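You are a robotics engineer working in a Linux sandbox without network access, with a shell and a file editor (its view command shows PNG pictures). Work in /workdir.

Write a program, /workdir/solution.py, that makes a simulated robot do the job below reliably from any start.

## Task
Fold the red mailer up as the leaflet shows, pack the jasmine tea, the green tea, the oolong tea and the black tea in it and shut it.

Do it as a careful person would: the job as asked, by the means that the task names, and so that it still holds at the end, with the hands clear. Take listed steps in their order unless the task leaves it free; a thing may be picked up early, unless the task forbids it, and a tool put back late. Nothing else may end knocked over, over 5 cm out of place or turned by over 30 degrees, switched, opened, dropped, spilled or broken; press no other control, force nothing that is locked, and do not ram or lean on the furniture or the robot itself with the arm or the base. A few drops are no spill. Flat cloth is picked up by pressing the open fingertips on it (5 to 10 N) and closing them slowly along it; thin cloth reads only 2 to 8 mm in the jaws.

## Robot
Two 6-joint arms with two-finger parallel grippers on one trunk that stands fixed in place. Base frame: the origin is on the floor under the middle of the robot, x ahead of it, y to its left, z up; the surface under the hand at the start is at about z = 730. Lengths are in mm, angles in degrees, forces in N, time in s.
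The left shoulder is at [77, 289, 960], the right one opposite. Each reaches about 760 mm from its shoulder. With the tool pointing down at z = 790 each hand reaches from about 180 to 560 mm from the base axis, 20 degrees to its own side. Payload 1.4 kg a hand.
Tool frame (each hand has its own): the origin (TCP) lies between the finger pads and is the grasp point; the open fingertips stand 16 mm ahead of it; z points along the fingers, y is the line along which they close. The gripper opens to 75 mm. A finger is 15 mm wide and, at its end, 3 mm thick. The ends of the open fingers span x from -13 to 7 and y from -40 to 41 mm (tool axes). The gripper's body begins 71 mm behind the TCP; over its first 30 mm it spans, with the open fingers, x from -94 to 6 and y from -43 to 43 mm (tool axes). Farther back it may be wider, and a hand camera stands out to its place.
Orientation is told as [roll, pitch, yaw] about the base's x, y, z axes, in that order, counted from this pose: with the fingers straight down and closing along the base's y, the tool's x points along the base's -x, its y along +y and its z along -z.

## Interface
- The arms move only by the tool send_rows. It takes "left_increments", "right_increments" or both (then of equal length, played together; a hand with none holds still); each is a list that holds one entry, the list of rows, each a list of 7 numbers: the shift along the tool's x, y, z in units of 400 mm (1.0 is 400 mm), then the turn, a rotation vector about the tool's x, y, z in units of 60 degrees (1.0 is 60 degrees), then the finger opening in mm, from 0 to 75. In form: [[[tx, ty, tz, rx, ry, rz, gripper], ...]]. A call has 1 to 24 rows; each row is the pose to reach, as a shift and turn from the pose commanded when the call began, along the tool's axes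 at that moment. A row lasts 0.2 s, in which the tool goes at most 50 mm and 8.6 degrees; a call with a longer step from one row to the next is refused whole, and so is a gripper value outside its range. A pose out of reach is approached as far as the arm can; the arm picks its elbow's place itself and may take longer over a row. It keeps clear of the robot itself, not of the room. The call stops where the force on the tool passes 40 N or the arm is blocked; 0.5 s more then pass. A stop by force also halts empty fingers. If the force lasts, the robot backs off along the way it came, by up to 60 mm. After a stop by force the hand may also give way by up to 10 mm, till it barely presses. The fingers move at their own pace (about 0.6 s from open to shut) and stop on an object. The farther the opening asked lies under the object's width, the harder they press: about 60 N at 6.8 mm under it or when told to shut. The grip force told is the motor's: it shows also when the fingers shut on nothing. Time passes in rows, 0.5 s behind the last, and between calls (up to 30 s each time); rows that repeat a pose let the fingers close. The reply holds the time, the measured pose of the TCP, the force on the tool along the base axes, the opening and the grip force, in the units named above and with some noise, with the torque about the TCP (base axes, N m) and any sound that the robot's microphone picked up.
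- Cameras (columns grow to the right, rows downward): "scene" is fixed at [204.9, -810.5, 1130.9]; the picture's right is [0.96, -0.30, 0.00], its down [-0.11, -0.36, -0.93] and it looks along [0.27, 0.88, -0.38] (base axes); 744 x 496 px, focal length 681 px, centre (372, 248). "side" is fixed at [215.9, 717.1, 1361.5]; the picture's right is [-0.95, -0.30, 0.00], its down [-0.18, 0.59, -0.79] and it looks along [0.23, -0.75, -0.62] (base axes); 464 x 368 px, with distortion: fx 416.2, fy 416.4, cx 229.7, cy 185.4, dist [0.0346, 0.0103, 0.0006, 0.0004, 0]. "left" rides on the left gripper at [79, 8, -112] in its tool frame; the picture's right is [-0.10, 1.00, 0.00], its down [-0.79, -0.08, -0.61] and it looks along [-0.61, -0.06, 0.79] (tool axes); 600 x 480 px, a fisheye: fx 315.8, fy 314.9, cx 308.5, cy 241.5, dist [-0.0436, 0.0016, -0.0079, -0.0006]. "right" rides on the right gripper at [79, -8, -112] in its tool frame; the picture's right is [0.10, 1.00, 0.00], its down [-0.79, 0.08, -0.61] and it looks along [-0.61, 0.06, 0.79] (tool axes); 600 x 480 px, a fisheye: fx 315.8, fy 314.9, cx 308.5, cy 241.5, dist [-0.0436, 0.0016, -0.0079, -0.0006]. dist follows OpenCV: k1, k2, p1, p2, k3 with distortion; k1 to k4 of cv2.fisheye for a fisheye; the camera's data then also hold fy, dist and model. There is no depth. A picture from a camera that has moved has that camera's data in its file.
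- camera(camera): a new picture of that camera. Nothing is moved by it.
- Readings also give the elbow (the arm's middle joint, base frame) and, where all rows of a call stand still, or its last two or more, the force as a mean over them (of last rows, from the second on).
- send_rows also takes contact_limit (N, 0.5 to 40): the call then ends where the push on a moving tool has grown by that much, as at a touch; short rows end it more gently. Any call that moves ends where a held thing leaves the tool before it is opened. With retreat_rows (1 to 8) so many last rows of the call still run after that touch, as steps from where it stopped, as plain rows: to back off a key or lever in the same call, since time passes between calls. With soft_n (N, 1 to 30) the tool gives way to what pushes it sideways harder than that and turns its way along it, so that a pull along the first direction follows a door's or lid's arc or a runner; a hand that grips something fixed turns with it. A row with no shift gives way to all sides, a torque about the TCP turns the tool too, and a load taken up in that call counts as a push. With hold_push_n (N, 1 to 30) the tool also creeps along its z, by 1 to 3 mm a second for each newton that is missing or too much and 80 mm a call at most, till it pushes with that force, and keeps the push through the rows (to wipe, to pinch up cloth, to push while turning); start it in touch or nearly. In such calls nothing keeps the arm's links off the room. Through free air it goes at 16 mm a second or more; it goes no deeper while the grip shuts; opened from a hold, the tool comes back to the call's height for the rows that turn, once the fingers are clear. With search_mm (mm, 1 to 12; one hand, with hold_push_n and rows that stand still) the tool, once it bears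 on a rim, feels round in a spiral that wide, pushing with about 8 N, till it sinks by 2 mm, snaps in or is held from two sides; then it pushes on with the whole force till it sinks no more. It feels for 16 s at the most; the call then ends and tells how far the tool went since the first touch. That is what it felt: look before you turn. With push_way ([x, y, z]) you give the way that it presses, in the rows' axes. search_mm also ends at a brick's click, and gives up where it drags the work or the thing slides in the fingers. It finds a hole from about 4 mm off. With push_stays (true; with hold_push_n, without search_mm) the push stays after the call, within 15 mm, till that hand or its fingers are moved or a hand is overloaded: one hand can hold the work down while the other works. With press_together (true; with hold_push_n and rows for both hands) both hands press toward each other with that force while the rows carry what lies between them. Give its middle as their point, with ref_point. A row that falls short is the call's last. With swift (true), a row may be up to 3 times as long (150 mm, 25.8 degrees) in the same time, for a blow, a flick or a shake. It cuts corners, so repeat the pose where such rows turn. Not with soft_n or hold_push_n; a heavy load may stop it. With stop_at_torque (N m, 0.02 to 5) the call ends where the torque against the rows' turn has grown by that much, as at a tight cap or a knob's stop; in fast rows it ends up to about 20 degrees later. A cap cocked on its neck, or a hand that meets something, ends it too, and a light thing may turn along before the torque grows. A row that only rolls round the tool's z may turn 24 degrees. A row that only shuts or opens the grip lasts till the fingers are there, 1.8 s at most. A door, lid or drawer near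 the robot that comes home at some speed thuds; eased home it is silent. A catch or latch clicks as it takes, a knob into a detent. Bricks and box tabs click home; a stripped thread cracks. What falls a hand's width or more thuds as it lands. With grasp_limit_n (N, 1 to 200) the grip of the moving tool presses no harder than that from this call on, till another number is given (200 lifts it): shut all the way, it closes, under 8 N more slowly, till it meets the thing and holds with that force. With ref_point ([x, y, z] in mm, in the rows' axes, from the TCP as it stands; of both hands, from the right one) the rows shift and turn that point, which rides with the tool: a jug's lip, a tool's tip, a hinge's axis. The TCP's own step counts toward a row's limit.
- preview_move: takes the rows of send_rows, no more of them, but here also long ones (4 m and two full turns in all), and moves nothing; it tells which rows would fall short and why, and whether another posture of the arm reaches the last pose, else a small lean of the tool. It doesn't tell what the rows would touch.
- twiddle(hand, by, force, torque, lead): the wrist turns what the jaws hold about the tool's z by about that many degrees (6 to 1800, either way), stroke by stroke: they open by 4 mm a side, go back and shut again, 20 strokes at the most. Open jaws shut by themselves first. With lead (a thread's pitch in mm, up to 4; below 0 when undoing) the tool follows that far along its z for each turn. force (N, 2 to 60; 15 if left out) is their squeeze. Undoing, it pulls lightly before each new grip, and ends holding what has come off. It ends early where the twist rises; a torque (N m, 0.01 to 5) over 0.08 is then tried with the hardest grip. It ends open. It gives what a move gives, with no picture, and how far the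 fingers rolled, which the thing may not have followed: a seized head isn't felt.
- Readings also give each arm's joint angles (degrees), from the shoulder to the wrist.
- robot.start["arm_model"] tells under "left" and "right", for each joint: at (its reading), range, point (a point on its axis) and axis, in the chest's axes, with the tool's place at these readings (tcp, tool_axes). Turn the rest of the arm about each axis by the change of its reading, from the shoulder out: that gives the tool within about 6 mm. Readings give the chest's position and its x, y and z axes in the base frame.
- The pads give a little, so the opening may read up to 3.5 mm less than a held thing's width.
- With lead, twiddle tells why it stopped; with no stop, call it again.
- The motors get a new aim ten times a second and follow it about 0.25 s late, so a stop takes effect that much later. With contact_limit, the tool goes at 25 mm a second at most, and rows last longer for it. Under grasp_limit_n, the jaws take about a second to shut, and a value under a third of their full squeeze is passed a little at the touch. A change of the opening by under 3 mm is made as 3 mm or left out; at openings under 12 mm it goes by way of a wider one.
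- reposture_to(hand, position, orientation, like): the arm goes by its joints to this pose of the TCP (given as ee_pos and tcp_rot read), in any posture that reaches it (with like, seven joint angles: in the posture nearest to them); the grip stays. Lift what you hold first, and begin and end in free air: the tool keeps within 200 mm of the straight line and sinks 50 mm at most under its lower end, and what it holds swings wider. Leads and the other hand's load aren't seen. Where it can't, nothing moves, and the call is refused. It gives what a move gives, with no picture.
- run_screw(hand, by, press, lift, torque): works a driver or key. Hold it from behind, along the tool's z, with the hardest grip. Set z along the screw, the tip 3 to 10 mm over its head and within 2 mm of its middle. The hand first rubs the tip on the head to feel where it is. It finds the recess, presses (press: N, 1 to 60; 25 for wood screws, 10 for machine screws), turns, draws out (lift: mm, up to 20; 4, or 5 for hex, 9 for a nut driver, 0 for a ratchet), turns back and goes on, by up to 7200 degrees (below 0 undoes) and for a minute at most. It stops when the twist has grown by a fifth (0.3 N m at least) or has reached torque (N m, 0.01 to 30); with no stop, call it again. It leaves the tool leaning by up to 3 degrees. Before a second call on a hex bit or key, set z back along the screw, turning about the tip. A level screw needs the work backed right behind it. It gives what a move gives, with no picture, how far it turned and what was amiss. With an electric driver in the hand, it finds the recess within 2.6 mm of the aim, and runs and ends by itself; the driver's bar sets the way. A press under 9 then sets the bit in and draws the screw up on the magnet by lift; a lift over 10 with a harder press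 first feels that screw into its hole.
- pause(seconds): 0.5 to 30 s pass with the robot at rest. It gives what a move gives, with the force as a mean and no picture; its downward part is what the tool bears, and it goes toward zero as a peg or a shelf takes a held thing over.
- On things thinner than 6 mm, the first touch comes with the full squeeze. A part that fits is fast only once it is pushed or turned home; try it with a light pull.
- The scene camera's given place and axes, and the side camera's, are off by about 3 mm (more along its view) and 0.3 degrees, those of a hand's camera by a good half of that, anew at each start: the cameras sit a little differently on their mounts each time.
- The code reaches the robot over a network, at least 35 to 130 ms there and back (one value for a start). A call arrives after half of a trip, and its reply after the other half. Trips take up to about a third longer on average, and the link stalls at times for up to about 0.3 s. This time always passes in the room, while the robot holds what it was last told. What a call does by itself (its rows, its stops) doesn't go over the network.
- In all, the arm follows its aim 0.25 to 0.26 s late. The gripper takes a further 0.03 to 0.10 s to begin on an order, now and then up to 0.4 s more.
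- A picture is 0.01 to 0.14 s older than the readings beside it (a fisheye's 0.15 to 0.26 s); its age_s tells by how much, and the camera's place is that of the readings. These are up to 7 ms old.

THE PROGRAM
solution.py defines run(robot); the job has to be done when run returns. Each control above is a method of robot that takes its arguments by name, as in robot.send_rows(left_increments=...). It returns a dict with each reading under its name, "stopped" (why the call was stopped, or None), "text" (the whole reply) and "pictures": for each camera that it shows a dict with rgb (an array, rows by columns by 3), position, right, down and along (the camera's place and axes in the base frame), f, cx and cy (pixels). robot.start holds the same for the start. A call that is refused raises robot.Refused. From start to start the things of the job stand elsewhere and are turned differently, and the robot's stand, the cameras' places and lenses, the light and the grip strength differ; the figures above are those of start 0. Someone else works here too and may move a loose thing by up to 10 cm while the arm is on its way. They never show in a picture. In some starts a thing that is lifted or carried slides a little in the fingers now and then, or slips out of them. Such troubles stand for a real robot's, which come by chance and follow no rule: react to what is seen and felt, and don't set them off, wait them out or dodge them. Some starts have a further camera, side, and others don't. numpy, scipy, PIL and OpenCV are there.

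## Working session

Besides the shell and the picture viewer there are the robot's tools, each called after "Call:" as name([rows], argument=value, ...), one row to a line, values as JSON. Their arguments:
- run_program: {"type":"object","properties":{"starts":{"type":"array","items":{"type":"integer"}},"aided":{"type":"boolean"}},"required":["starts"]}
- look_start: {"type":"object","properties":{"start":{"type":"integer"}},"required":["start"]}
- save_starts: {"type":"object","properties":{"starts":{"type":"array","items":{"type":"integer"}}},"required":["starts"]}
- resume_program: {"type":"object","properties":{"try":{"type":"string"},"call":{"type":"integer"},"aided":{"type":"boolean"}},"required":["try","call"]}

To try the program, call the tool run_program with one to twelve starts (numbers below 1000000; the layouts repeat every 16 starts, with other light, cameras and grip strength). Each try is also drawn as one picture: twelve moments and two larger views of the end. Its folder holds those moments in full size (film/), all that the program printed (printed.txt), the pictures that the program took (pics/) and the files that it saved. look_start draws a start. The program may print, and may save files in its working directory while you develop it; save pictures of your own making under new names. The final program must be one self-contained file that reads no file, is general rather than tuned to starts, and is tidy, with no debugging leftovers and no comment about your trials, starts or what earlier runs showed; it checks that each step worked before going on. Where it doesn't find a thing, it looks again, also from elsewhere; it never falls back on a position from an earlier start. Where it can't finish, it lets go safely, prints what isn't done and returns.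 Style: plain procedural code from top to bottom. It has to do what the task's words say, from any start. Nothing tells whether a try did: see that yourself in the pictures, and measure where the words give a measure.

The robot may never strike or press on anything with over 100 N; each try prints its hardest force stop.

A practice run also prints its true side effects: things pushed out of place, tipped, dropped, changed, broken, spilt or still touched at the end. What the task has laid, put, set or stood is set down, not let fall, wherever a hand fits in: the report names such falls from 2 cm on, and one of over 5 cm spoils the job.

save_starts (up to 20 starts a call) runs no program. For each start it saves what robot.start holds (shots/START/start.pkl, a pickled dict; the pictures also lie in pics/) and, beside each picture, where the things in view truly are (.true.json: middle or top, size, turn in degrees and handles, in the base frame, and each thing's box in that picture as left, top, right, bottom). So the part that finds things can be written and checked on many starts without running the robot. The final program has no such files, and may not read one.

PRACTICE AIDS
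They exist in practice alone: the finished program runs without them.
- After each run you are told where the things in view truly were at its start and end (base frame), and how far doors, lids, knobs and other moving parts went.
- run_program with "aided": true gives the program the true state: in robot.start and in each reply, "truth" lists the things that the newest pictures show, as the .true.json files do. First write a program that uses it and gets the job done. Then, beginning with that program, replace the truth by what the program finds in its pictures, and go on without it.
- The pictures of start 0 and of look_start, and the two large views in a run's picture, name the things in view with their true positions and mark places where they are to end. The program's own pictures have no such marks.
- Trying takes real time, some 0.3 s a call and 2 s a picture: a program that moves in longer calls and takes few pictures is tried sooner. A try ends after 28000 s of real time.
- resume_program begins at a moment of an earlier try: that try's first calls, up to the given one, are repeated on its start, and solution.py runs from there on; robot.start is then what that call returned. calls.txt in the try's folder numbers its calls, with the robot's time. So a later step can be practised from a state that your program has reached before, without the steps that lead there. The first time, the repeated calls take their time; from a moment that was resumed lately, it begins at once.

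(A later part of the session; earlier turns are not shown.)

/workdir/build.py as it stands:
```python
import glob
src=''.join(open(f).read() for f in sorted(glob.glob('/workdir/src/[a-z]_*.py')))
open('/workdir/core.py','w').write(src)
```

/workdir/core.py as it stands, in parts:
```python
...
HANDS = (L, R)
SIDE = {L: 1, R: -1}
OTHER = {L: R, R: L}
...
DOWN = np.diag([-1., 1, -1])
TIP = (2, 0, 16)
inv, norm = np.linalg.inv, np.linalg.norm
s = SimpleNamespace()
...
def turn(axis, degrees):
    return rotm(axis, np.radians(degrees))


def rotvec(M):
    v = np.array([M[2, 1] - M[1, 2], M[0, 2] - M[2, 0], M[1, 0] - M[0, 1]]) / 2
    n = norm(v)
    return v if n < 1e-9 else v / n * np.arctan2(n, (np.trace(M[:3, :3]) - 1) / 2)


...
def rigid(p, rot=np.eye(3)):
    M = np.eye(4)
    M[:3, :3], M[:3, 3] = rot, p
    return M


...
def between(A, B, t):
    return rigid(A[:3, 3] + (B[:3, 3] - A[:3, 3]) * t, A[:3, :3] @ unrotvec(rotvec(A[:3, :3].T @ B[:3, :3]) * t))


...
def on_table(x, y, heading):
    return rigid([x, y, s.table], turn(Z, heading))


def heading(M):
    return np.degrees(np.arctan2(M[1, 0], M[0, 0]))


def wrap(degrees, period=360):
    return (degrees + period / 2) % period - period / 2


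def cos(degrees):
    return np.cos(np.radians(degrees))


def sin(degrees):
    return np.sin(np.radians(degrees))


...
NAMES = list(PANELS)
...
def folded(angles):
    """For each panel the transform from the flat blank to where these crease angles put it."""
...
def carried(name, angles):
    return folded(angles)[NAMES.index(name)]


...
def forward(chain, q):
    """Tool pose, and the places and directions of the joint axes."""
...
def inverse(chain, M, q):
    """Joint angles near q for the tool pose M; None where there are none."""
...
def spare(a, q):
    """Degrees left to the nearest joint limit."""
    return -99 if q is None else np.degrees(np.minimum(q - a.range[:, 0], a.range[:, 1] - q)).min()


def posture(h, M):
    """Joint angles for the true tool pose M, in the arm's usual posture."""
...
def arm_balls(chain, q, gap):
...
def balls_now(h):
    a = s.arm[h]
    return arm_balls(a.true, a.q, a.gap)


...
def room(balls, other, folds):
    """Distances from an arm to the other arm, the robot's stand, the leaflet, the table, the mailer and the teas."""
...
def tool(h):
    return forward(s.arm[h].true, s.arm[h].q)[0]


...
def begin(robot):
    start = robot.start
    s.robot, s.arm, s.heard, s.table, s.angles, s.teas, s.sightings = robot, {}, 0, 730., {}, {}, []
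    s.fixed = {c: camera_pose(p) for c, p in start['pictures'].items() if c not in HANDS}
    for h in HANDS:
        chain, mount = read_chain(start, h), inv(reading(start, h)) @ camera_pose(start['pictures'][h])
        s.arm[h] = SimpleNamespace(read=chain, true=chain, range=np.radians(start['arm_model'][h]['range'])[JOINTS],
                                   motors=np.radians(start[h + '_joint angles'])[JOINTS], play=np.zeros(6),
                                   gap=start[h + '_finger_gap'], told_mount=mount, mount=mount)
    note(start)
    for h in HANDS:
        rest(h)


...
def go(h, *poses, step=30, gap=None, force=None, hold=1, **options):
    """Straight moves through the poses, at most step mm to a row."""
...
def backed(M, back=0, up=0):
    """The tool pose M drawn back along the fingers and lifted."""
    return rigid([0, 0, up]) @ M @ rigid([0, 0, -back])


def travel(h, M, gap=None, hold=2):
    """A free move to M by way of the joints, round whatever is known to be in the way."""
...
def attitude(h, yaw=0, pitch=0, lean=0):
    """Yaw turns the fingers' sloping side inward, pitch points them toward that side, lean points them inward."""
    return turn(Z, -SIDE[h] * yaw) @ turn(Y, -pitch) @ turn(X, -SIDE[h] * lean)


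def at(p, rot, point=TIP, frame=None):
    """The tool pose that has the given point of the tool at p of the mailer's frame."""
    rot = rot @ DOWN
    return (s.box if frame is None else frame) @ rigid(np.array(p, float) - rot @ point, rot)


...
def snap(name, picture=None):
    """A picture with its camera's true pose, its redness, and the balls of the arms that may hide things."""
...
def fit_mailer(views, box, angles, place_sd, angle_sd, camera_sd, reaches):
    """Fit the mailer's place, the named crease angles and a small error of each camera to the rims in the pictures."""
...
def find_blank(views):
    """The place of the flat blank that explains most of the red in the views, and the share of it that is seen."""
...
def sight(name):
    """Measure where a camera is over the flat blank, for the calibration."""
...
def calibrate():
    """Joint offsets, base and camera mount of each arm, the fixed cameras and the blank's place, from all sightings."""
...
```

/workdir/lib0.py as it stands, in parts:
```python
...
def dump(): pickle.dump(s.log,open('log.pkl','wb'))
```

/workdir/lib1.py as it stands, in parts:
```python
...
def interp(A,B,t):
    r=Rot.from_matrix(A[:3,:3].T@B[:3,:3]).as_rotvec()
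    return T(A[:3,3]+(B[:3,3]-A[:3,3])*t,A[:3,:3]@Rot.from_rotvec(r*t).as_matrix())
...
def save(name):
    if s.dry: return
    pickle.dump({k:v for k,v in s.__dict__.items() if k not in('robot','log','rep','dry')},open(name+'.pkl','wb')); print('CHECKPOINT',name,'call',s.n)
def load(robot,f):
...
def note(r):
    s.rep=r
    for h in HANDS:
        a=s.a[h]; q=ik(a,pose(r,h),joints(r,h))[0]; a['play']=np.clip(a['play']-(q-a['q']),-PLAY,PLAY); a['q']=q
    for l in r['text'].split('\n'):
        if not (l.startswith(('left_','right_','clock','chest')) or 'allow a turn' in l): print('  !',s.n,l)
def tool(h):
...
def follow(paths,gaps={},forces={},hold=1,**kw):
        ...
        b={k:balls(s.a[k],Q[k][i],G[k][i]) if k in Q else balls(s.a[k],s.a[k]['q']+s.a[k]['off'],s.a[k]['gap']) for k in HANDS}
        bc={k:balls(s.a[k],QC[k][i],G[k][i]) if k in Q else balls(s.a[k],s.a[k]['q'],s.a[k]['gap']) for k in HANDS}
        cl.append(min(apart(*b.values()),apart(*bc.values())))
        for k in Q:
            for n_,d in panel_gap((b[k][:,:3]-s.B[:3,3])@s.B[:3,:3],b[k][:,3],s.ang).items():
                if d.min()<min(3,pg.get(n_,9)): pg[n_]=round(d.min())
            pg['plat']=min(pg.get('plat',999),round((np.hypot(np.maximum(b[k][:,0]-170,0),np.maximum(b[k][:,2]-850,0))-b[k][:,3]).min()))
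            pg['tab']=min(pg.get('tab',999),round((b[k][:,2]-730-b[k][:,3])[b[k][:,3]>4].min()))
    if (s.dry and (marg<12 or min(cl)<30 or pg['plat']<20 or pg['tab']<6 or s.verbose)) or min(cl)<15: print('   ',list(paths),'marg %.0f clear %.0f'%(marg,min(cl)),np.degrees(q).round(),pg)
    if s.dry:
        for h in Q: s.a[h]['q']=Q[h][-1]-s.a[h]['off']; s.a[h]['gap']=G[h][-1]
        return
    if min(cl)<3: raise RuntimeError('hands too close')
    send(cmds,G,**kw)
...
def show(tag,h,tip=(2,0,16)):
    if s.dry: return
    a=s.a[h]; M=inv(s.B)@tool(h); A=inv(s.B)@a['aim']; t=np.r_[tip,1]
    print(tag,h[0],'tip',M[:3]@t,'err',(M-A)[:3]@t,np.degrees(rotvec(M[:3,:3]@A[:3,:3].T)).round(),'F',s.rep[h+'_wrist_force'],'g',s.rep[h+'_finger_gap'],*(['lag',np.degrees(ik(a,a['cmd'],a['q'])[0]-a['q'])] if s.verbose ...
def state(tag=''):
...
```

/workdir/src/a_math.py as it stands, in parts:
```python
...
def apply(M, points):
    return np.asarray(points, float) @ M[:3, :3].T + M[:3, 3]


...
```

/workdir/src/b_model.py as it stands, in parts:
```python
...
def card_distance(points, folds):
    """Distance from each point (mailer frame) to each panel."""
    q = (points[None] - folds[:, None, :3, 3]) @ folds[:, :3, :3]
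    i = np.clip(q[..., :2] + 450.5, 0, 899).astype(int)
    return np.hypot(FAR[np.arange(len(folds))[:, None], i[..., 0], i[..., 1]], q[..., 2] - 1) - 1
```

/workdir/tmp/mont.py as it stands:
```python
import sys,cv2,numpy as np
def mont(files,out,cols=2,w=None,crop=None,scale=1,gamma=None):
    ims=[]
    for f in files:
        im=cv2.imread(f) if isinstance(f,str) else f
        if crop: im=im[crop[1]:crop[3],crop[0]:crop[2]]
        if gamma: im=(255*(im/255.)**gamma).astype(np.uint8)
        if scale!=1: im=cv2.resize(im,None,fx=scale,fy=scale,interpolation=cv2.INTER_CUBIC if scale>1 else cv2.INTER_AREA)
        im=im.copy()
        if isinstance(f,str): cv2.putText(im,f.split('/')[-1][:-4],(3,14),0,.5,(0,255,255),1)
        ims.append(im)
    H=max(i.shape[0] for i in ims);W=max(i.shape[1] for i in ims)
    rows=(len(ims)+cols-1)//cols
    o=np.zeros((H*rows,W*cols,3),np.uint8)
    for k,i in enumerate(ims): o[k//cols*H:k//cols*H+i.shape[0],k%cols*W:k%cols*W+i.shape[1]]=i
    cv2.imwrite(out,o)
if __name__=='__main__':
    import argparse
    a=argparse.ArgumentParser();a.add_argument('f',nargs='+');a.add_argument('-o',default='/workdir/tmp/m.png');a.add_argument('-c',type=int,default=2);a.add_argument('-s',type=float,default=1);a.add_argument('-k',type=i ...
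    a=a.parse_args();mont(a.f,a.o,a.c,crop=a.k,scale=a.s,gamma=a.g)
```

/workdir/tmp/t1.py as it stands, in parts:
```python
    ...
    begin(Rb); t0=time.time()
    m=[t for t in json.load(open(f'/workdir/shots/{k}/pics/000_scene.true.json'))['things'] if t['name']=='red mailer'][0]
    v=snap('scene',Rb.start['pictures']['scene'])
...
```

```bash
cd /workdir; cat > dev.py <<'E'
"development helpers: checkpoints, truth, dry runs"
import pickle,sys,os,time,traceback
import core
from core import *
np.set_printoptions(precision=1,suppress=True,linewidth=200)
s.n=0; s.truth={}; s.dry=False; s.verbose=False
SHORT={'front wall':'front','back wall':'back','tuck flap':'tuck'}
def short(n):
    n=n[len('red mailer '):]
    return SHORT.get(n,n.replace(' wall top',' top').replace(' wall','').replace('lid wing','wing'))
def take(r):
    for t in r.get('truth') or []: s.truth[t['name']]=t; t['call']=s.n
_call=core.call
def call(name,**kw):
    if s.dry: return None
    s.n+=1
    try: r=_call(name,**kw)
    except Trouble: raise
    take(r)
    if name!='camera':
        for l in r['text'].split('\n'):
            if not (l.startswith(('left_','right_','clock','chest')) or 'allow a turn' in l): print('  !',s.n,l)
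    return r
core.call=call
def save(name):
    if s.dry: return
    pickle.dump({k:v for k,v in s.__dict__.items() if k not in('robot','reply','dry','verbose')},open(name+'.pkl','wb')); print('CHECKPOINT',name,'call',s.n)
def load(robot,f):
    s.__dict__.update(pickle.load(open(f,'rb'))); s.robot=robot; s.reply=robot.start
def true_angles(): return {short(n):t['now'] for n,t in s.truth.items() if 'now' in t}
def true_box():
    m=s.truth['red mailer']; return on_table(*m['centre'][:2],m['yaw']+90)
def true_teas(): return {n:rigid([*t['centre'][:2],t['centre'][2]-10],turn(Z,t['yaw'])) for n,t in s.truth.items() if n.endswith(' tea')}
def state(tag=''):
    if s.dry: return print(tag)
    m=s.truth.get('red mailer')
    if m: print(tag,'T',*np.int32(m['centre'][:2]),int(wrap(m['yaw']+90)),m.get('tilt') or '',' '.join('%s%s%d'%(''.join(w[0] for w in short(n).split()) if ' ' in short(n) else short(n),'=' if t['call']==s.n else '~',round(t['now'])) for n,t in s.truth.items() if abs(t.get('now',0))>1))
def look(tag,*cams):
    for c in cams or ('scene',): call('camera',camera=c)
    state(tag)
def show(tag,h,point=TIP):
    if s.dry: return
    a=s.arm[h]; M=inv(s.box)@tool(h); A=inv(s.box)@a.aim; t=np.r_[point,1]
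    print(tag,h[0],'tip',M[:3]@t,'err',(M-A)[:3]@t,np.degrees(rotvec(M[:3,:3]@A[:3,:3].T)).round(),'F',s.reply[h+'_wrist_force'],'g',s.reply[h+'_finger_gap'],end=' '); state()
def guarded(main):
    def run(robot):
        try: main(robot)
        except Trouble as e: print('ERR',e,[(f.name,f.lineno) for f in traceback.extract_tb(sys.exc_info()[2])][1:]); look('end',L,R,'scene')
    return run
def make_dry():
    s.dry=True
    def send(commands,gaps,**kw):
        for h,C in commands.items():
            a=s.arm[h]; q=a.motors; worst={}; m=99; other=balls_now(OTHER[h]); F=folded(s.angles)
            for M,g in zip(C,gaps[h]):
                q=inverse(a.read,M,q); m=min(m,spare(a,q))
            for q,g in zip(s.last_q,gaps[h]):
                b=arm_balls(a.true,q,g); r=room(b[b[:,3]>4],other,F)
                for k,v in r.items(): worst[k]=min(worst.get(k,999),v)
            a.q=a.motors=q; a.gap=g; a.command=C[-1]
            st=[f for f in traceback.extract_stack() if f.name not in('send','follow','go','travel')][-1]
            bad={k:round(v) for k,v in worst.items() if v<(12 if k not in('table','mailer') else 2)}
            if m<8 or bad or s.verbose: print('   ',st.name,st.lineno,h,'marg %.0f'%m,np.degrees(q).round(),bad)
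    core.send=send; _follow=core.follow
    def follow(h,path,gaps=None,forces=None,hold=1,**kw):
        a=s.arm[h]; q=a.aim_q; s.last_q=[]
        for M in path:
            q=inverse(a.true,M,q)
            if q is None: break
            s.last_q.append(q)
        _follow(h,path,gaps,forces,hold,**kw)
    core.follow=follow; globals()['follow']=follow
    def rest(h,lift=0):
        a=s.arm[h]; a.command=forward(a.read,a.motors)[0]; a.aim,a.aim_q,a.force,a.way,a.lost=tool(h),a.q,np.zeros(3),np.zeros(6),False
    core.rest=rest
E
cat > dry.py <<'E'
import sys,pickle,json; sys.path.insert(0,'/workdir')
import dev; dev.make_dry()
from dev import s
k=sys.argv[1] if len(sys.argv)>1 else 6; s.verbose=len(sys.argv)>2
import solution
class R: start=pickle.load(open(f'/workdir/shots/{k}/start.pkl','rb'))
R.start['truth']=json.load(open(f'/workdir/shots/{k}/pics/000_scene.true.json'))['things']
solution.run(R)
E
cat > src/e_job.py <<'E'

# ---------------------------------------------------------------- basic moves

def park(h):
    travel(h, rigid([340, SIDE[h] * 390, 930], turn(Y, -20) @ turn(X, -SIDE[h] * 20) @ DOWN))


def press(h, p, rot, gap=70, force=20):
    """Hold the card down with both fingertips."""
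    travel(h, at([*p, 25], rot), gap)
    go(h, at([*p, 3], rot), step=8)
    go(h, s.arm[h].aim, force=-Z * force, hold=2)


def unpress(h):
    go(h, backed(s.arm[h].aim, up=8), force=np.zeros(3), hold=0)
    go(h, backed(s.arm[h].aim, up=22), hold=0)


def grip(h, force):
    go(h, s.arm[h].aim, gap=[0], hold=3, grasp_limit_n=force)
    return s.reply[h + '_finger_gap']


def meet_edge(h, edge, inward, rot, point, force):
    """Put the shut fingertips on the table beside a flap and bring them to bear on its edge."""
    go(h, at(edge - 14 * inward + 12 * Z, rot, point), gap=0, force=np.zeros(3))
    go(h, at(edge - 10 * inward, rot, point), step=6, force=-2 * Z)
    go(h, at(edge + inward, rot, point), step=3, hold=2, force=force * s.box[:3, :3] @ inward - 2 * Z)


def flick(h, edge, inward, width, rot, point, force=6):
    """Lift a flat flap by friction on its edge, far enough for the crease to keep a little of it."""
    meet_edge(h, edge, inward, rot, point, force)
    push, angles = s.box[:3, :3] @ inward, (9, 18, 27, 36)
    follow(h, [at(edge + inward * (1 + width * (1 - cos(a))) + Z * (width * sin(a) + 2), rot, point) for a in angles],
           forces=[force * push * cos(a) + Z * (2 - .6 * force * sin(a)) for a in angles], hold=0)
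    go(h, at(edge - 12 * inward + Z * width * cos(54), rot, point), force=np.zeros(3), step=15, hold=0)


def vault(h, edge, inward, width, rot, point, top, force=5):
    """Push a flap that stands a little open up to the angle top."""
    meet_edge(h, edge, inward, rot, point, force)
    push = s.box[:3, :3] @ inward
    for angles in ([6, 12, 18], [24, 30, 37, 45], np.linspace(55, top, 4)):
        follow(h, [at(edge + inward * (1 + width * (1 - cos(a))) + Z * (np.interp(a, [0, 45, 90], [1, .9, .6]) * width * sin(a) + 2), rot, point)
                   for a in angles],
               forces=[np.interp(a, [15, 60], [force, 1]) * (push * cos(a) - .7 * Z * sin(a)) + Z * np.interp(a, [15, 45], [1.5, 0])
                       for a in angles], hold=0)


# ---------------------------------------------------------------- the steps

def find_and_calibrate():
    s.box, _ = find_blank([snap(c, s.robot.start['pictures'][c]) for c in s.fixed])
    for h in HANDS:
        park(h)
    views = [snap(c) for c in s.fixed]
    s.box = fit_mailer(views, find_blank(views)[0], {}, (10, 10, 4), {}, (3, .3), (12, 8, 6, 6)).box
    for c in s.fixed:
        sight(c)
    for h in HANDS:
        for x, y, z, yaw, pitch, lean in ((430, 150, 860, -10, 15, 40), (440, 60, 830, 10, 20, 0), (400, -20, 820, 45, 40, 5),
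                                          (330, 60, 830, 95, 5, 0), (430, 70, 810, 90, 42, -5), (450, 140, 810, 30, 0, 25)):
            travel(h, at([x, SIDE[h] * y, z], attitude(h, yaw, pitch, lean), frame=np.eye(4)), 60, hold=3)
            if sight(h) and len(s.sightings) % 2 == 0:
                calibrate()
        park(h)
    return calibrate()

E
python build.py; cat > solution.py <<'E'
import sys; sys.path.insert(0,'/workdir')
from dev import *
@guarded
def run(robot):
    begin(robot); take(robot.start)
    if s.dry: s.box=true_box(); [park(h) for h in HANDS]
    else: print('calib',find_and_calibrate(),len(s.sightings),s.box[:3,3],heading(s.box))
    s.teas=true_teas(); save('c1')
    press(L,(35,45),attitude(L,80,35),60)
    t=(2,3,16); W=attitude(R); e=np.array([80,-141.3,0])
    travel(R,at(e+[0,-14,30],W,t),0)
    flick(R,e,Y,52.3,W,t); show('flick',R)
    vault(R,e,Y,52.3,W,t,100); go(R,at([80,-140,62],W,t),force=np.zeros(3)); show('vault',R)
    s.angles['right back ear']=50; save('c2')
    def ear(back,a,pitch,r=20):
        F=s.box@carried('right back ear',{'back':back,'right back ear':a})
        return at([84,-89-r,1],turn(Y,-pitch)@np.eye(3) if 0 else turn(X,90)@turn(Y,-pitch),(2,0,16),F)
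    go(R,backed(ear(0,58,0),45),gap=30); go(R,ear(0,58,0),step=15); print(grip(R,30)); show('grip',R)
    unpress(L); park(L); look('')
    B0=s.box; B1=on_table(385,-5,-15); G=inv(B0)@ear(0,58,0)
    follow(R,[between(B0,B1,k)@G for k in np.linspace(0,1,9)[1:]],hold=2); s.box=B1; show('drag',R); look('',R,'scene')
    go(R,s.arm[R].aim,gap=30,hold=2); go(R,backed(s.arm[R].aim,45)); look('',R,'scene'); save('c3')
E
python dry.py 6; cat > tmp/t2.py <<'E'
import sys,pickle; sys.path.insert(0,'/workdir')
import dev; dev.make_dry()
from dev import *
class Rb: start=pickle.load(open('/workdir/shots/6/start.pkl','rb'))
begin(Rb)
def ear(back,a,pitch,r=20):
    F=s.box@carried('right back ear',{'back':back,'right back ear':a})
    return at([84,-89-r,1],turn(X,90)@turn(Y,-pitch),(2,0,16),F)
for B in ((362,-5,-15),(385,-5,-15),(410,-5,-15),(400,0,-25)):
  s.box=on_table(*B)
  for a in (58,75): print(B,a,[(p,round(spare(s.arm[R],posture(R,ear(0,a,p))))) for p in (0,-10,-20,-30,-40)])
E
python tmp/t2.py
```

```text
    grip 749 right marg 49 [10. 56. 79. 40. 58.  9.] {'mailer': -5}
75.0

    run 21 right marg 52 [ 10.  44. 103.  18.  61.  29.] {'mailer': -6}


(362, -5, -15) 58 [(0, 60), (-10, 55), (-20, 39), (-30, 18), (-40, -99)]
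(362, -5, -15) 75 [(0, 58), (-10, 43), (-20, 27), (-30, 7), (-40, -99)]
(385, -5, -15) 58 [(0, 59), (-10, 53), (-20, 33), (-30, 9), (-40, -99)]
(385, -5, -15) 75 [(0, 54), (-10, 38), (-20, 20), (-30, -99), (-40, -99)]
(410, -5, -15) 58 [(0, 59), (-10, 47), (-20, 26), (-30, -99), (-40, -99)]
(410, -5, -15) 75 [(0, 49), (-10, 32), (-20, 10), (-30, -99), (-40, -99)]
(400, 0, -25) 58 [(0, 62), (-10, 56), (-20, 47), (-30, 27), (-40, 1)]
(400, 0, -25) 75 [(0, 59), (-10, 46), (-20, 31), (-30, 13), (-40, -99)]
```

Call:
run_program(starts=[6], aided=true)

```text
start 6: the program ran to its end; ended at 98 s after 64 calls; force stops 0; side effects: none; picture: runs/039_start6/film.png
truly, at the start (base frame, mm): red mailer middle [377.0, -31.0, 731.0], turned -88.0 degrees; jasmine tea middle [469.0, 258.0, 740.0], turned -90.0 degrees; red mailer inside top [381.0, -31.0, 732.0], turned -88.0 degrees; green tea middle [577.0, -320.0, 740.0], turned -141.0 degrees; oolong tea middle [625.0, 261.0, 740.0], turned 128.0 degrees; black tea middle [279.0, -320.0, 740.0], turned -158.0 degrees; red mailer right outer wall middle [381.0, -153.0, 731.0], turned to -0.0 degrees (shut 90.0, open 0.0); red mailer right wall top middle [382.0, -185.0, 731.0], turned to 0.0 degrees (shut 90.0, open 0.0); red mailer right front ear middle [296.0, -148.0, 731.0], turned to -0.0 degrees (shut 90.0, open 0.0); red mailer right inner wall middle [383.0, -216.0, 731.0], turned to 0.0 degrees (shut 90.0, open 0.0); red mailer left front ear middle [289.0, 80.0, 731.0], turned to -0.0 degrees (shut 90.0, open 0.0); red mailer right back ear middle [464.0, -142.0, 731.0], turned to 0.0 degrees (shut 90.0, open 0.0); red mailer front wall middle [291.0, -34.0, 731.0], turned to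 0.0 degrees (shut 90.0, open 0.0); red mailer left outer wall middle [373.0, 90.0, 731.0], turned to -0.0 degrees (shut 90.0, open 0.0); red mailer left wall top middle [371.0, 122.0, 731.0], turned to 0.0 degrees (shut 90.0, open 0.0); red mailer back wall middle [462.0, -28.0, 731.0], turned to -0.0 degrees (shut 90.0, open 0.0)
truly, at the end (base frame, mm): red mailer middle [382.0, -7.0, 731.0], turned -106.0 degrees; jasmine tea middle [469.0, 258.0, 740.0], turned -90.0 degrees; red mailer inside top [386.0, -8.0, 733.0], turned -106.0 degrees; green tea middle [577.0, -320.0, 740.0], turned -141.0 degrees; oolong tea middle [625.0, 261.0, 740.0], turned 128.0 degrees; black tea middle [279.0, -320.0, 740.0], turned -158.0 degrees; red mailer right back ear middle [435.0, -131.0, 750.0], turned to 50.3 degrees (shut 90.0, open 0.0); red mailer right outer wall middle [350.0, -124.0, 731.0], turned to 0.0 degrees (shut 90.0, open 0.0); red mailer right wall top middle [341.0, -155.0, 731.0], turned to -0.0 degrees (shut 90.0, open 0.0); red mailer right lid wing middle [519.0, -153.0, 731.0], turned to 0.0 degrees (shut 90.0, open 0.0); red mailer right inner wall middle [333.0, -186.0, 731.0], turned to -0.0 degrees (shut 90.0, open 0.0); red mailer back wall middle [465.0, -30.0, 731.0], turned to -0.1 degrees (shut 90.0, open 0.0); red mailer lid middle [546.0, -53.0, 731.0], turned to 0.1 degrees (shut 90.0, open 0.0); red mailer right front ear middle [271.0, -95.0, 731.0], turned to 0.0 degrees (shut 90.0, open 0.0); red mailer tuck flap middle [624.0, -74.0, 731.0], turned to -0.0 degrees (shut 90.0, open 0.0); red mailer front wall middle [300.0, 16.0, 731.0], turned to 0.0 degrees (shut 90.0, open 0.0)
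truly, parts that move: red mailer right outer wall turns from 90 (shut) to 0 (open) degrees: -0 at the start, -0 to -0 on the way, 0 at the end; red mailer right wall top turns from 90 (shut) to 0 (open) degrees: 0 at the start, 0 to 0 on the way, -0 at the end; red mailer right front ear turns from 90 (shut) to 0 (open) degrees: -0 at the start, -0 to -0 on the way, 0 at the end; red mailer right inner wall turns from 90 (shut) to 0 (open) degrees: 0 at the start, 0 to 0 on the way, -0 at the end; red mailer left front ear turns from 90 (shut) to 0 (open) degrees: -0 at the start, -0 to -0 on the way, -0 at the end; red mailer right back ear turns from 90 (shut) to 0 (open) degrees: 0 at the start, 0 to 103.6 on the way, 50.3 at the end; red mailer front wall turns from 90 (shut) to 0 (open) degrees: 0 at the start, 0 to 0 on the way, 0 at the end; red mailer left outer wall turns from 90 (shut) to 0 (open) degrees: -0 at the start, -0 to -0 on the way, 0 at the end
calib 1.4752233548642464 13 [381.5 -31.6 728.8] 2.01815719232329
CHECKPOINT c1 call 34
flick r tip [  79.9 -156.3   27.5] err [-0.1  0.  -3.3] [ 1.  1. -1.] F [9.1, 2.8, -2.0] g 0.0  T 377 -31 2  rbe=15
vault r tip [  77.6 -145.3   61.5] err [-2.4 -2.3 -0.5] [-0.  0.  0.] F [3.8, 1.6, -0.8] g 0.0  T 377 -31 2  rbe=50
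CHECKPOINT c2 call 50
1.7
grip r tip [ 82.8 -98.6  16.8] err [-1.2  1.  -1.2] [ 0. -0.  0.] F [-0.8, 0.6, 0.0] g 1.7  T 377 -31 2  rbe=58
 T 378 -32 2  rbe=58
drag r tip [  83.3 -100.1   17.8] err [-0.7 -0.5 -0.2] [0. 0. 0.] F [5.0, -0.6, 0.3] g 1.7  T 382 -7 -15  rbe=58
 T 382 -7 -15  rbe=58
 T 382 -7 -16  rbe=50
CHECKPOINT c3 call 64
```

```bash
cd /workdir
cat >> src/c_arm.py <<'E'

def pointing(azimuth, tilt, spin=0):
    """The fingers tilted from straight down toward an azimuth, after a spin about the vertical."""
    return turn(Z, azimuth) @ turn(Y, -tilt) @ turn(Z, spin - azimuth)

E
python build.py; cat > tmp/opt.py <<'E'
import sys,pickle; sys.path.insert(0,'/workdir')
import dev; dev.make_dry()
from dev import *
class Rb: start=pickle.load(open('/workdir/shots/6/start.pkl','rb'))
begin(Rb); s.box=on_table(385,-5,-15)
def evalp(h,M,ang,gap,rmin=3.2):
    a=s.arm[h]; q=posture(h,M); m=spare(a,q)
    if q is None: return m,{'ik':-99},None
    b=arm_balls(a.true,q,gap); b=b[b[:,3]>rmin]; P=apply(inv(s.box),b[:,:3])
    d=dict(zip(NAMES,(card_distance(P,folded(ang))-b[:,3]).min(1))); d['tab']=(P[:,2]-b[:,3]).min()
    d['plat']=(np.hypot(np.maximum(b[:,0]-170,0),np.maximum(b[:,2]-850,0))-b[:,3]).min()
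    return m,d,np.c_[P,b[:,3]]
def worst(d): k=min(d,key=d.get); return k,round(float(d[k]))
E
cat > tmp/o1.py <<'E'
from opt import *
for x in (385,):
  s.box=on_table(x,-5,-15)
  for th,p in ((36,(150,-80,12)),(45,(125,-70,22)),(55,None),(70,None),(90,None),(120,None),(145,None),(168,None)):
    ang={'back':th,'right back ear':25 if th<130 else 10}; Mb=carried('back',ang); p=apply(Mb,[104,-62,-3]) if p is None else p; best=[]
    for spin in (-30,-15,0,15,30,60,90):
      for az in (110,120,130,140,150,165,180):
        for tilt in (0,20,35,45,55,62):
          if tilt==0 and az!=110: continue
          m,d,b=evalp(R,at(p,pointing(az,tilt,spin)),ang,0)
          if m<9 or d['tab']<4: continue
          loc=apply(inv(Mb),b[:,:3]); inside=(np.abs(loc[:,1])<np.where(loc[:,0]>135,132,89))&(loc[:,0]>56)&(loc[:,0]<277)
          pen=(-loc[:,2]-b[:,3])[inside].min()
          best.append((round(min(pen,min(d.values()))),round(m),az,tilt,spin,worst(d)[0]))
    best.sort(reverse=True); print(th,np.round(p),best[:5])
E
cd tmp; python o1.py
```

```text
36 [150 -80  12] [(-11, 36, 110, 45, -15, 'right wing'), (-12, 19, 120, 35, -15, 'right wing'), (-19, 36, 110, 35, -15, 'right wing'), (-22, 16, 120, 35, 0, 'right wing'), (-23, 35, 110, 45, 0, 'right wing')]
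45 [125 -70  22] [(1, 24, 120, 45, -15, 'right wing'), (-4, 43, 110, 45, -30, 'right wing'), (-9, 43, 110, 45, -15, 'right wing'), (-10, 22, 120, 45, 0, 'lid'), (-12, 12, 120, 55, 15, 'right wing')]
55 [ 87. -62.  38.] [(-4, 32, 120, 55, -15, 'right wing'), (-10, 30, 120, 55, 0, 'right wing'), (-12, 16, 130, 45, 0, 'right wing'), (-14, 36, 120, 45, -15, 'right wing'), (-14, 33, 110, 55, -15, 'right wing')]
70 [ 76. -62.  45.] [(3, 10, 130, 55, 0, 'lid'), (2, 12, 130, 55, -15, 'lid'), (1, 27, 120, 62, 15, 'lid'), (0, 34, 120, 55, -15, 'lid'), (0, 33, 120, 55, 15, 'lid')]
90 [ 60. -62.  49.] [(8, 16, 130, 55, 15, 'lid'), (7, 18, 130, 55, -15, 'back'), (7, 16, 130, 55, 0, 'back'), (7, 15, 130, 55, 30, 'lid'), (7, 13, 130, 62, 90, 'back')]
120 [ 35. -62.  45.] [(15, 16, 140, 45, 30, 'back'), (15, 14, 150, 35, 0, 'back'), (15, 13, 150, 35, 15, 'back'), (15, 12, 150, 35, 30, 'lid'), (14, 24, 140, 35, 15, 'back')]
145 [ 19. -62.  32.] [(19, 16, 180, 20, 0, 'back'), (18, 31, 150, 20, 15, 'back'), (18, 30, 150, 20, 30, 'back'), (18, 27, 165, 20, -30, 'back'), (18, 25, 165, 20, -15, 'back')]
168 [ 10. -62.  15.] [(19, 47, 110, 0, -15, 'back'), (19, 45, 110, 0, 0, 'back'), (19, 44, 110, 0, 15, 'back'), (19, 43, 140, 20, 90, 'back'), (19, 43, 110, 0, 30, 'back')]
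```

```bash
cd /workdir; cat > solution.py <<'E'
import sys; sys.path.insert(0,'/workdir')
from dev import *
@guarded
def run(robot):
    load(robot,'/workdir/runs/039_start6/c3.pkl')
    s.gauge=rigid([4.5,-.6,0]); s.box=s.gauge@true_box(); s.box=s.box@rigid([0,0,0],turn(Z,.4))
    press(L,(5,168),attitude(L,90,45),75,25)
    def ear(back,a,pitch=-20,r=22):
        F=s.box@carried('right back ear',{'back':back,'right back ear':a})
        return at([90,-89-r,1],turn(X,90)@turn(Y,-pitch),(2,0,16),F)
    go(R,backed(ear(0,55),40),gap=30); go(R,ear(0,55),step=15); print(grip(R,30)); show('grip',R)
    follow(R,[ear(a,60) for a in np.linspace(0,76,14)[1:]],hold=2); show('crank',R); look('')
    follow(R,[ear(a,60) for a in (70,63,56,50)]+[ear(44,52),ear(38,44),ear(36,36),ear(36,30)],hold=1); show('down',R)
    go(R,s.arm[R].aim,gap=[24],hold=2); go(R,backed(s.arm[R].aim,45)); look('')
    s.angles={'back':36,'right back ear':22}; save('c4')
    def wall(a,r=48): return apply(carried('back',{'back':a}),[56+r,-62,-3])
    travel(R,at([150,-165,25],pointing(105,45,-15)),0)
    go(R,at([150,-120,12],pointing(110,45,-15)),at([135,-80,14],pointing(118,45,-15)),at([115,-66,24],pointing(120,48,-15)),step=15); show('under',R); look('')
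    def push(A):
        follow(R,[at(wall(a),pointing(np.interp(a,[55,90,120],[120,126,140]),np.interp(a,[55,90,120,150],[53,50,35,20]),-15)) for a in A],
           forces=[np.interp(a,[50,160],[1.5,5])*s.box[:3,:3]@[-sin(a),0,cos(a)] for a in A],hold=1); show(A[-1],R); look('')
    push([48,55,62,70]); push([80,90,100]); push([110,120,130]); push([140,150,160,168])
    go(R,s.arm[R].aim,force=-9*Z,hold=2); show('end',R); look('')
    push([165,150,135,120,105,90]); go(R,at([90,-110,70],pointing(115,45,-15)),at([90,-170,100],pointing(105,45,-15)),force=np.zeros(3)); look('',R,'scene')
    s.angles={'back':90,'right back ear':20}; save('c5')
E
python dry.py 6
```

```text
    press 744 left marg 14 [   9.   51.   93.   47.   47. -103.] {'jasmine tea': 7}
    press 745 left marg 15 [   9.   51.   93.   47.   47. -103.] {'jasmine tea': 7}
    grip 754 right marg 32 [ 7. 64. 70. 56. 52. 13.] {'mailer': -5}
75.0
    run 12 right marg 21 [ 33.  29. 154. -58. 103.  17.] {'mailer': 0}

    run 13 right marg 26 [  5.  42. 117.  -3.  41.   2.] {'mailer': -2}

    run 17 right marg 26 [-6. 65. 71. 52. 47. 22.] {'green tea': 6}
    run 18 right marg 23 [ 7. 75. 54. 62. 44. 33.] {'mailer': -14, 'green tea': -8}

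    push 20 right marg 27 [ 9. 67. 68. 58. 40. 33.] {'mailer': -22}

    push 20 right marg 23 [12. 63. 71. 61. 48. 36.] {'mailer': -16}

    push 20 right marg 22 [18. 56. 78. 57. 63. 45.] {'mailer': -16}

    push 20 right marg 34 [22. 51. 90. 46. 71. 52.] {'mailer': -5}

    run 23 right marg 45 [22. 51. 90. 46. 71. 52.] {'mailer': -5}

    push 20 right marg 23 [10. 65. 71. 59. 42. 34.] {'mailer': -16}

    run 24 right marg 30 [-5. 43. 94. 50. 47. 23.] {'mailer': -9}
```

```bash
cd /workdir; sed -i 's/at(\[150,-165,25\]/at([135,-160,38]/; s/at(\[150,-120,12\]/at([138,-118,24]/; s/at(\[135,-80,14\]/at([130,-80,18]/' solution.py; python dry.py 6 | grep tea
```

```text
    press 744 left marg 14 [   9.   51.   93.   47.   47. -103.] {'jasmine tea': 7}
    press 745 left marg 15 [   9.   51.   93.   47.   47. -103.] {'jasmine tea': 7}
    run 18 right marg 25 [ 7. 75. 54. 62. 44. 33.] {'mailer': -17, 'green tea': 6}
```

Call:
resume_program(try="039_start6", call=64, aided=true)

```text
start 6: the program ran to its end; ended at 138 s after 30 calls; force stops 0; side effects: present left roll is still touched; present left inner is still touched; picture: runs/040_start6/film.png
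truly, at the start (base frame, mm): red mailer middle [377.0, -31.0, 731.0], turned -88.0 degrees; jasmine tea middle [469.0, 258.0, 740.0], turned -90.0 degrees; red mailer inside top [381.0, -31.0, 732.0], turned -88.0 degrees; green tea middle [577.0, -320.0, 740.0], turned -141.0 degrees; oolong tea middle [625.0, 261.0, 740.0], turned 128.0 degrees; black tea middle [279.0, -320.0, 740.0], turned -158.0 degrees; red mailer right outer wall middle [381.0, -153.0, 731.0], turned to -0.0 degrees (shut 90.0, open 0.0); red mailer right wall top middle [382.0, -185.0, 731.0], turned to 0.0 degrees (shut 90.0, open 0.0); red mailer right front ear middle [296.0, -148.0, 731.0], turned to -0.0 degrees (shut 90.0, open 0.0); red mailer right inner wall middle [383.0, -216.0, 731.0], turned to 0.0 degrees (shut 90.0, open 0.0); red mailer left front ear middle [289.0, 80.0, 731.0], turned to -0.0 degrees (shut 90.0, open 0.0); red mailer right back ear middle [464.0, -142.0, 731.0], turned to 0.0 degrees (shut 90.0, open 0.0); red mailer front wall middle [291.0, -34.0, 731.0], turned to 0.0 degrees (shut 90.0, open 0.0); red mailer left outer wall middle [373.0, 90.0, 731.0], turned to -0.0 degrees (shut 90.0, open 0.0); red mailer left wall top middle [371.0, 122.0, 731.0], turned to 0.0 degrees (shut 90.0, open 0.0); red mailer back wall middle [462.0, -28.0, 731.0], turned to -0.0 degrees (shut 90.0, open 0.0)
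truly, at the end (base frame, mm): red mailer middle [368.0, 5.0, 731.0], turned -111.0 degrees; jasmine tea middle [469.0, 258.0, 740.0], turned -90.0 degrees; red mailer inside top [371.0, 3.0, 733.0], turned -111.0 degrees; green tea middle [577.0, -320.0, 740.0], turned -141.0 degrees; oolong tea middle [625.0, 261.0, 740.0], turned 128.0 degrees; black tea middle [279.0, -320.0, 740.0], turned -158.0 degrees; red mailer left wall top middle [423.0, 148.0, 731.0], turned to -0.5 degrees (shut 90.0, open 0.0); red mailer left inner wall middle [434.0, 177.0, 731.0], turned to 0.5 degrees (shut 90.0, open 0.0); red mailer left outer wall middle [411.0, 118.0, 731.0], turned to -0.0 degrees (shut 90.0, open 0.0); red mailer left back ear middle [483.0, 82.0, 746.0], turned to 1.4 degrees (shut 90.0, open 0.0); red mailer right lid wing middle [473.0, -146.0, 794.0], turned to 17.7 degrees (shut 90.0, open 0.0); red mailer left front ear middle [330.0, 141.0, 732.0], turned to 1.3 degrees (shut 90.0, open 0.0); red mailer right back ear middle [396.0, -118.0, 762.0], turned to 53.4 degrees (shut 90.0, open 0.0); red mailer left lid wing middle [550.0, 46.0, 789.0], turned to 0.0 degrees (shut 90.0, open 0.0); red mailer right inner wall middle [301.0, -168.0, 733.0], turned to 0.4 degrees (shut 90.0, open 0.0); red mailer right wall top middle [312.0, -139.0, 732.0], turned to 0.4 degrees (shut 90.0, open 0.0)
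truly, parts that move: red mailer right outer wall turns from 90 (shut) to 0 (open) degrees: -0 at the start, -0.9 to 6.2 on the way, -0.3 at the end; red mailer right wall top turns from 90 (shut) to 0 (open) degrees: 0 at the start, 0 to 0.4 on the way, 0.4 at the end; red mailer right front ear turns from 90 (shut) to 0 (open) degrees: -0 at the start, -0 to -0 on the way, 0 at the end; red mailer right inner wall turns from 90 (shut) to 0 (open) degrees: 0 at the start, 0 to 0.4 on the way, 0.4 at the end; red mailer left front ear turns from 90 (shut) to 0 (open) degrees: -0 at the start, -0 to 4.9 on the way, 1.3 at the end; red mailer right back ear turns from 90 (shut) to 0 (open) degrees: 0 at the start, 0 to 103.6 on the way, 53.4 at the end; red mailer front wall turns from 90 (shut) to 0 (open) degrees: 0 at the start, 0 to 0 on the way, 0 at the end; red mailer left outer wall turns from 90 (shut) to 0 (open) degrees: -0 at the start, -0.1 to 7.6 on the way, -0 at the end
1.7
grip r tip [  87.3 -100.7   18.4] err [-2.7  0.9 -0.6] [1. 0. 0.] F [-7.3, -0.2, 0.8] g 1.7  T 382 -7 -16  rbe=55
crank r tip [ 42.3 -99.9  35.8] err [-3.4  0.1 -2.8] [-0.  1.  1.] F [0.7, 0.8, 4.5] g 1.7  T 380 -7 -17  rbe=59
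 T 380 -7 -17  rbe=59
down r tip [  73.  -108.9   28.2] err [-4.1 -0.8 -1.7] [ 0.  1. -0.] F [-4.7, 2.4, 2.2] g 1.7  T 380 -7 -16  rbe=29
 T 380 -7 -16  rbe=38
CHECKPOINT c4 call 76
under r tip [139.5 -84.7  34. ] err [ 24.5 -18.7  10. ] [ 1. -2. -3.] F [5.0, -11.2, -0.7] g 0.3  T 383 -5 -15 9 lfe=5 rbe=38 lo=6 lt=2 back=30 lid=-2 lbe=3
 T 383 -5 -15 9 lfe=5 rbe=38 lo=6 lt=2 back=30 lid=-2 lbe=3
70 r tip [ 70.2 -63.6  43.4] err [-6.  -1.6 -1.4] [-1.  2.  0.] F [8.7, -1.4, -4.2] g 0.6  T 380 -1 -17 11 lfe=2 rbe=39 lo=4 lt=4 back=40 rw=18 lid~-2 li=3 lbe=1
 T 380 -1 -17 11 lfe=2 rbe=39 lo=4 lt=4 back=40 rw=18 lid~-2 li=3 lbe=1
100 r tip [ 41.7 -65.5  45. ] err [-9.9 -3.5 -3.9] [-2.  2.  1.] F [0.5, -1.9, -3.0] g 0.3  T 381 3 -17 18 lfe=2 rbe=41 lo=6 lt=6 back=34 rw~18 lid~-2 li=6 lbe=1
 T 381 3 -17 18 lfe=2 rbe=41 lo=6 lt=6 back=34 rw~18 lid~-2 li=6 lbe=1
130 r tip [ 23.5 -76.4  31.5] err [ -4.7 -14.4  -8.8] [-3.  1.  0.] F [9.5, -2.9, -1.0] g 0.6  T 374 7 -19 19 lfe=4 rbe=87 lo=8 lt=6 back=35 rw~18 lid~-2 li=6 lbe=1
 T 374 7 -19 19 lfe=5 rbe=87 lo=8 lt=6 back=35 rw~18 lid~-2 li=6 lbe=1
168 r tip [ 20.9 -94.9   3.4] err [ 11.  -32.9 -11.5] [-5. -1. -1.] F [0.6, -10.8, 6.3] g 0.0  T 368 7 -21 13 ro=6 lfe=4 rbe=98 lo=6 lt=4 back=39 rw~18 lid~-2 li=3 lbe=2
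 T 368 7 -21 13 ro=6 lfe=4 rbe=98 lo=6 lt=4 back=39 rw~18 lid~-2 li=3 lbe=2
end r tip [ 21.4 -96.3   1. ] err [ 11.5 -34.3 -13.9] [-6. -1. -1.] F [2.3, -9.9, 10.6] g 0.0  T 368 7 -21 13 ro=6 lfe=4 rbe=99 lo=6 lt=3 back=39 rw~18 lid~-2 li=3 lbe=2
 T 368 7 -21 13 ro=6 lfe=4 rbe=99 lo=6 lt=3 back=39 rw~18 lid~-2 li=3 lbe=2
90 r tip [ 44.6 -67.5  42.8] err [-15.4  -5.5  -6.2] [-2.  3.  1.] F [-1.8, 0.2, 1.4] g 0.0  T 369 9 -21 17 lfe=3 rbe=54 lo=6 lt=6 back=29 rw=18 lid~-2 li=6 lbe=1
 T 369 9 -21 17 lfe=3 rbe=54 lo=6 lt=6 back=29 rw=18 lid~-2 li=6 lbe=1
 T 368 5 -21  lfe=1 rbe=53 back~29 rw=18 lid~-2 lbe=1
CHECKPOINT c5 call 94
```

```bash
cd /workdir; cat > tmp/sc.sh <<'E'
#!/bin/bash
# sc.sh run cam from count [mont args]
d=$(ls -d /workdir/runs/$1* | head -1); c=$2; f=$3; n=$4; shift 4
python /workdir/tmp/mont.py $(ls $d/pics/*_$c.png | tail -n +$f | head -$n) "$@"
E
chmod +x tmp/sc.sh; ls runs/040_start6/pics | grep png | tr '\n' ' '; tmp/sc.sh 040 scene 4 6 -c 3 -k 140 40 560 400 -g 0.7
```

```text
080_scene.png 090_scene.png 094_scene.png 097_scene.png 099_scene.png 101_scene.png 103_scene.png 105_scene.png 107_scene.png 109_scene.png 111_right.png 112_scene.png 
```

View /workdir/tmp/m.png

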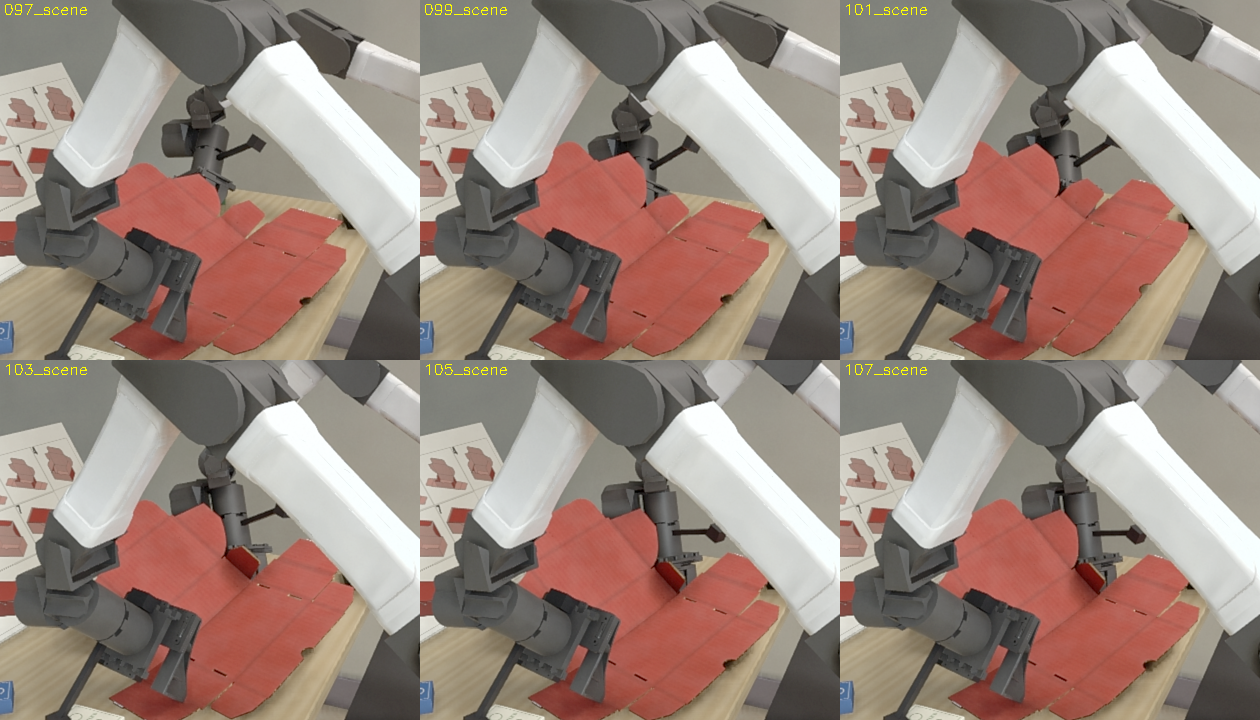

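```bash
cd /workdir
cat > tmp/o2.py <<'E'
from opt import *
def wing(back,lid,g,p,a=182,r=22):
    F=s.box@carried('right wing',{'back':back,'lid':lid,'right wing':g})
    return at([a,-82-r,1],turn(X,90)@turn(Y,-p),(2,0,16),F)
for B in ((385,-5,-15),(385,-5,-25)):
  s.box=on_table(*B); print(B)
  for p in (-30,-15,0,15):
    out=[]
    for back,lid in ((30,0),(60,0),(90,0),(120,0),(140,0),(165,0),(120,-45),(165,-85),(165,-45)):
        ok=[]
        for g in range(-20,51,10):
            m,d,b=evalp(R,wing(back,lid,g,p),{'back':back,'lid':lid,'right wing':g},2); d.pop('right wing',0)
            if m>7 and min(d.values())>3: ok.append(g)
        out.append(f'{back}/{lid}:'+(f'{ok[0]}..{ok[-1]}' if ok else '-'))
    print(p,*out)
E
cd tmp; python o2.py
```

```text
(385, -5, -15)
-30 30/0:20..50 60/0:-10..50 90/0:-20..50 120/0:-20..0 140/0:- 165/0:- 120/-45:-20..50 165/-85:-20..50 165/-45:-20..-10
-15 30/0:10..50 60/0:0..50 90/0:-20..50 120/0:-20..0 140/0:-20..-20 165/0:- 120/-45:-20..50 165/-85:-20..50 165/-45:-20..-10
0 30/0:10..50 60/0:10..50 90/0:- 120/0:-20..-10 140/0:-20..-20 165/0:- 120/-45:- 165/-85:- 165/-45:-20..-20
15 30/0:20..50 60/0:- 90/0:- 120/0:- 140/0:- 165/0:- 120/-45:- 165/-85:- 165/-45:-
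(385, -5, -25)
-30 30/0:0..50 60/0:-20..50 90/0:-20..50 120/0:-20..-10 140/0:- 165/0:- 120/-45:-20..50 165/-85:-20..40 165/-45:-20..-20
-15 30/0:0..50 60/0:-10..50 90/0:-20..50 120/0:-20..-20 140/0:- 165/0:- 120/-45:-20..50 165/-85:-20..0 165/-45:-20..-20
0 30/0:10..50 60/0:20..50 90/0:- 120/0:-20..-20 140/0:- 165/0:- 120/-45:- 165/-85:- 165/-45:-
15 30/0:30..50 60/0:- 90/0:- 120/0:- 140/0:- 165/0:- 120/-45:- 165/-85:- 165/-45:-
```

```bash
cd /workdir; cat > solution.py <<'E'
import sys; sys.path.insert(0,'/workdir')
from dev import *
def flap(name,angles,a,hinge,r,p):
    return at([a,-hinge-r,1],turn(X,90)@turn(Y,-p),(2,0,16),s.box@carried(name,angles))
@guarded
def run(robot):
    load(robot,'/workdir/runs/039_start6/c3.pkl')
    s.gauge=rigid([4.5,-.6,0]); s.box=s.gauge@true_box(); s.box=s.box@rigid([0,0,0],turn(Z,.4))
    press(L,(-34,25),attitude(L,65,42),50,22)
    ear=lambda b,g:flap('right back ear',{'back':b,'right back ear':g},92,89,24,-15)
    go(R,backed(ear(0,55),40),gap=30); go(R,ear(0,55),step=15); print(grip(R,30)); show('grip',R)
    follow(R,[ear(a,60) for a in np.linspace(0,70,12)[1:]],hold=2); show('crank',R)
    follow(R,[ear(a,60) for a in (63,56,50)]+[ear(44,52),ear(40,44),ear(38,36),ear(38,28),ear(38,21),ear(38,15)],hold=1); show('down',R)
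    go(R,s.arm[R].aim,gap=[22],hold=2); go(R,backed(s.arm[R].aim,45)); look('')
    s.angles={'back':30,'right back ear':24}
    wing=lambda b,l,g:flap('right wing',{'back':b,'lid':l,'right wing':g},178,82,24,-22)
    travel(R,backed(wing(30,0,25),45,-10),60); look('',R); save('c4')
    go(R,backed(wing(30,0,25),0,-8),step=15); go(R,wing(30,0,25),gap=20); print(grip(R,30)); show('wing',R)
    def z(*A):
        follow(R,[wing(a,-max(0,a-80),28) for a in A],hold=1); show(A[-1],R); look('',R,'scene')
    z(36,42,48,54,60,66,72,80); save('c5'); z(88,96,104); z(112,120,128); z(138,148,158,168)
    z(160,150,140,130,120,110,100,90); go(R,s.arm[R].aim,gap=[50],hold=2); go(R,backed(s.arm[R].aim,50)); look('',R,'scene')
    s.angles={'back':90,'right back ear':20}; save('c6')
E
python dry.py 6
```

```text
    grip 754 right marg 42 [ 7. 59. 79. 46. 54. 17.] {'mailer': -5}
75.0
    run 12 right marg 21 [ 31.  28. 154. -57. 101.  18.] {'mailer': 1}
    run 13 right marg 22 [  0.  49. 117. -14.  26.  -3.] {'mailer': 0}


    run 18 right marg 33 [ 1. 56. 78. 37. 34. -9.] {'mailer': -3}
75.0
```

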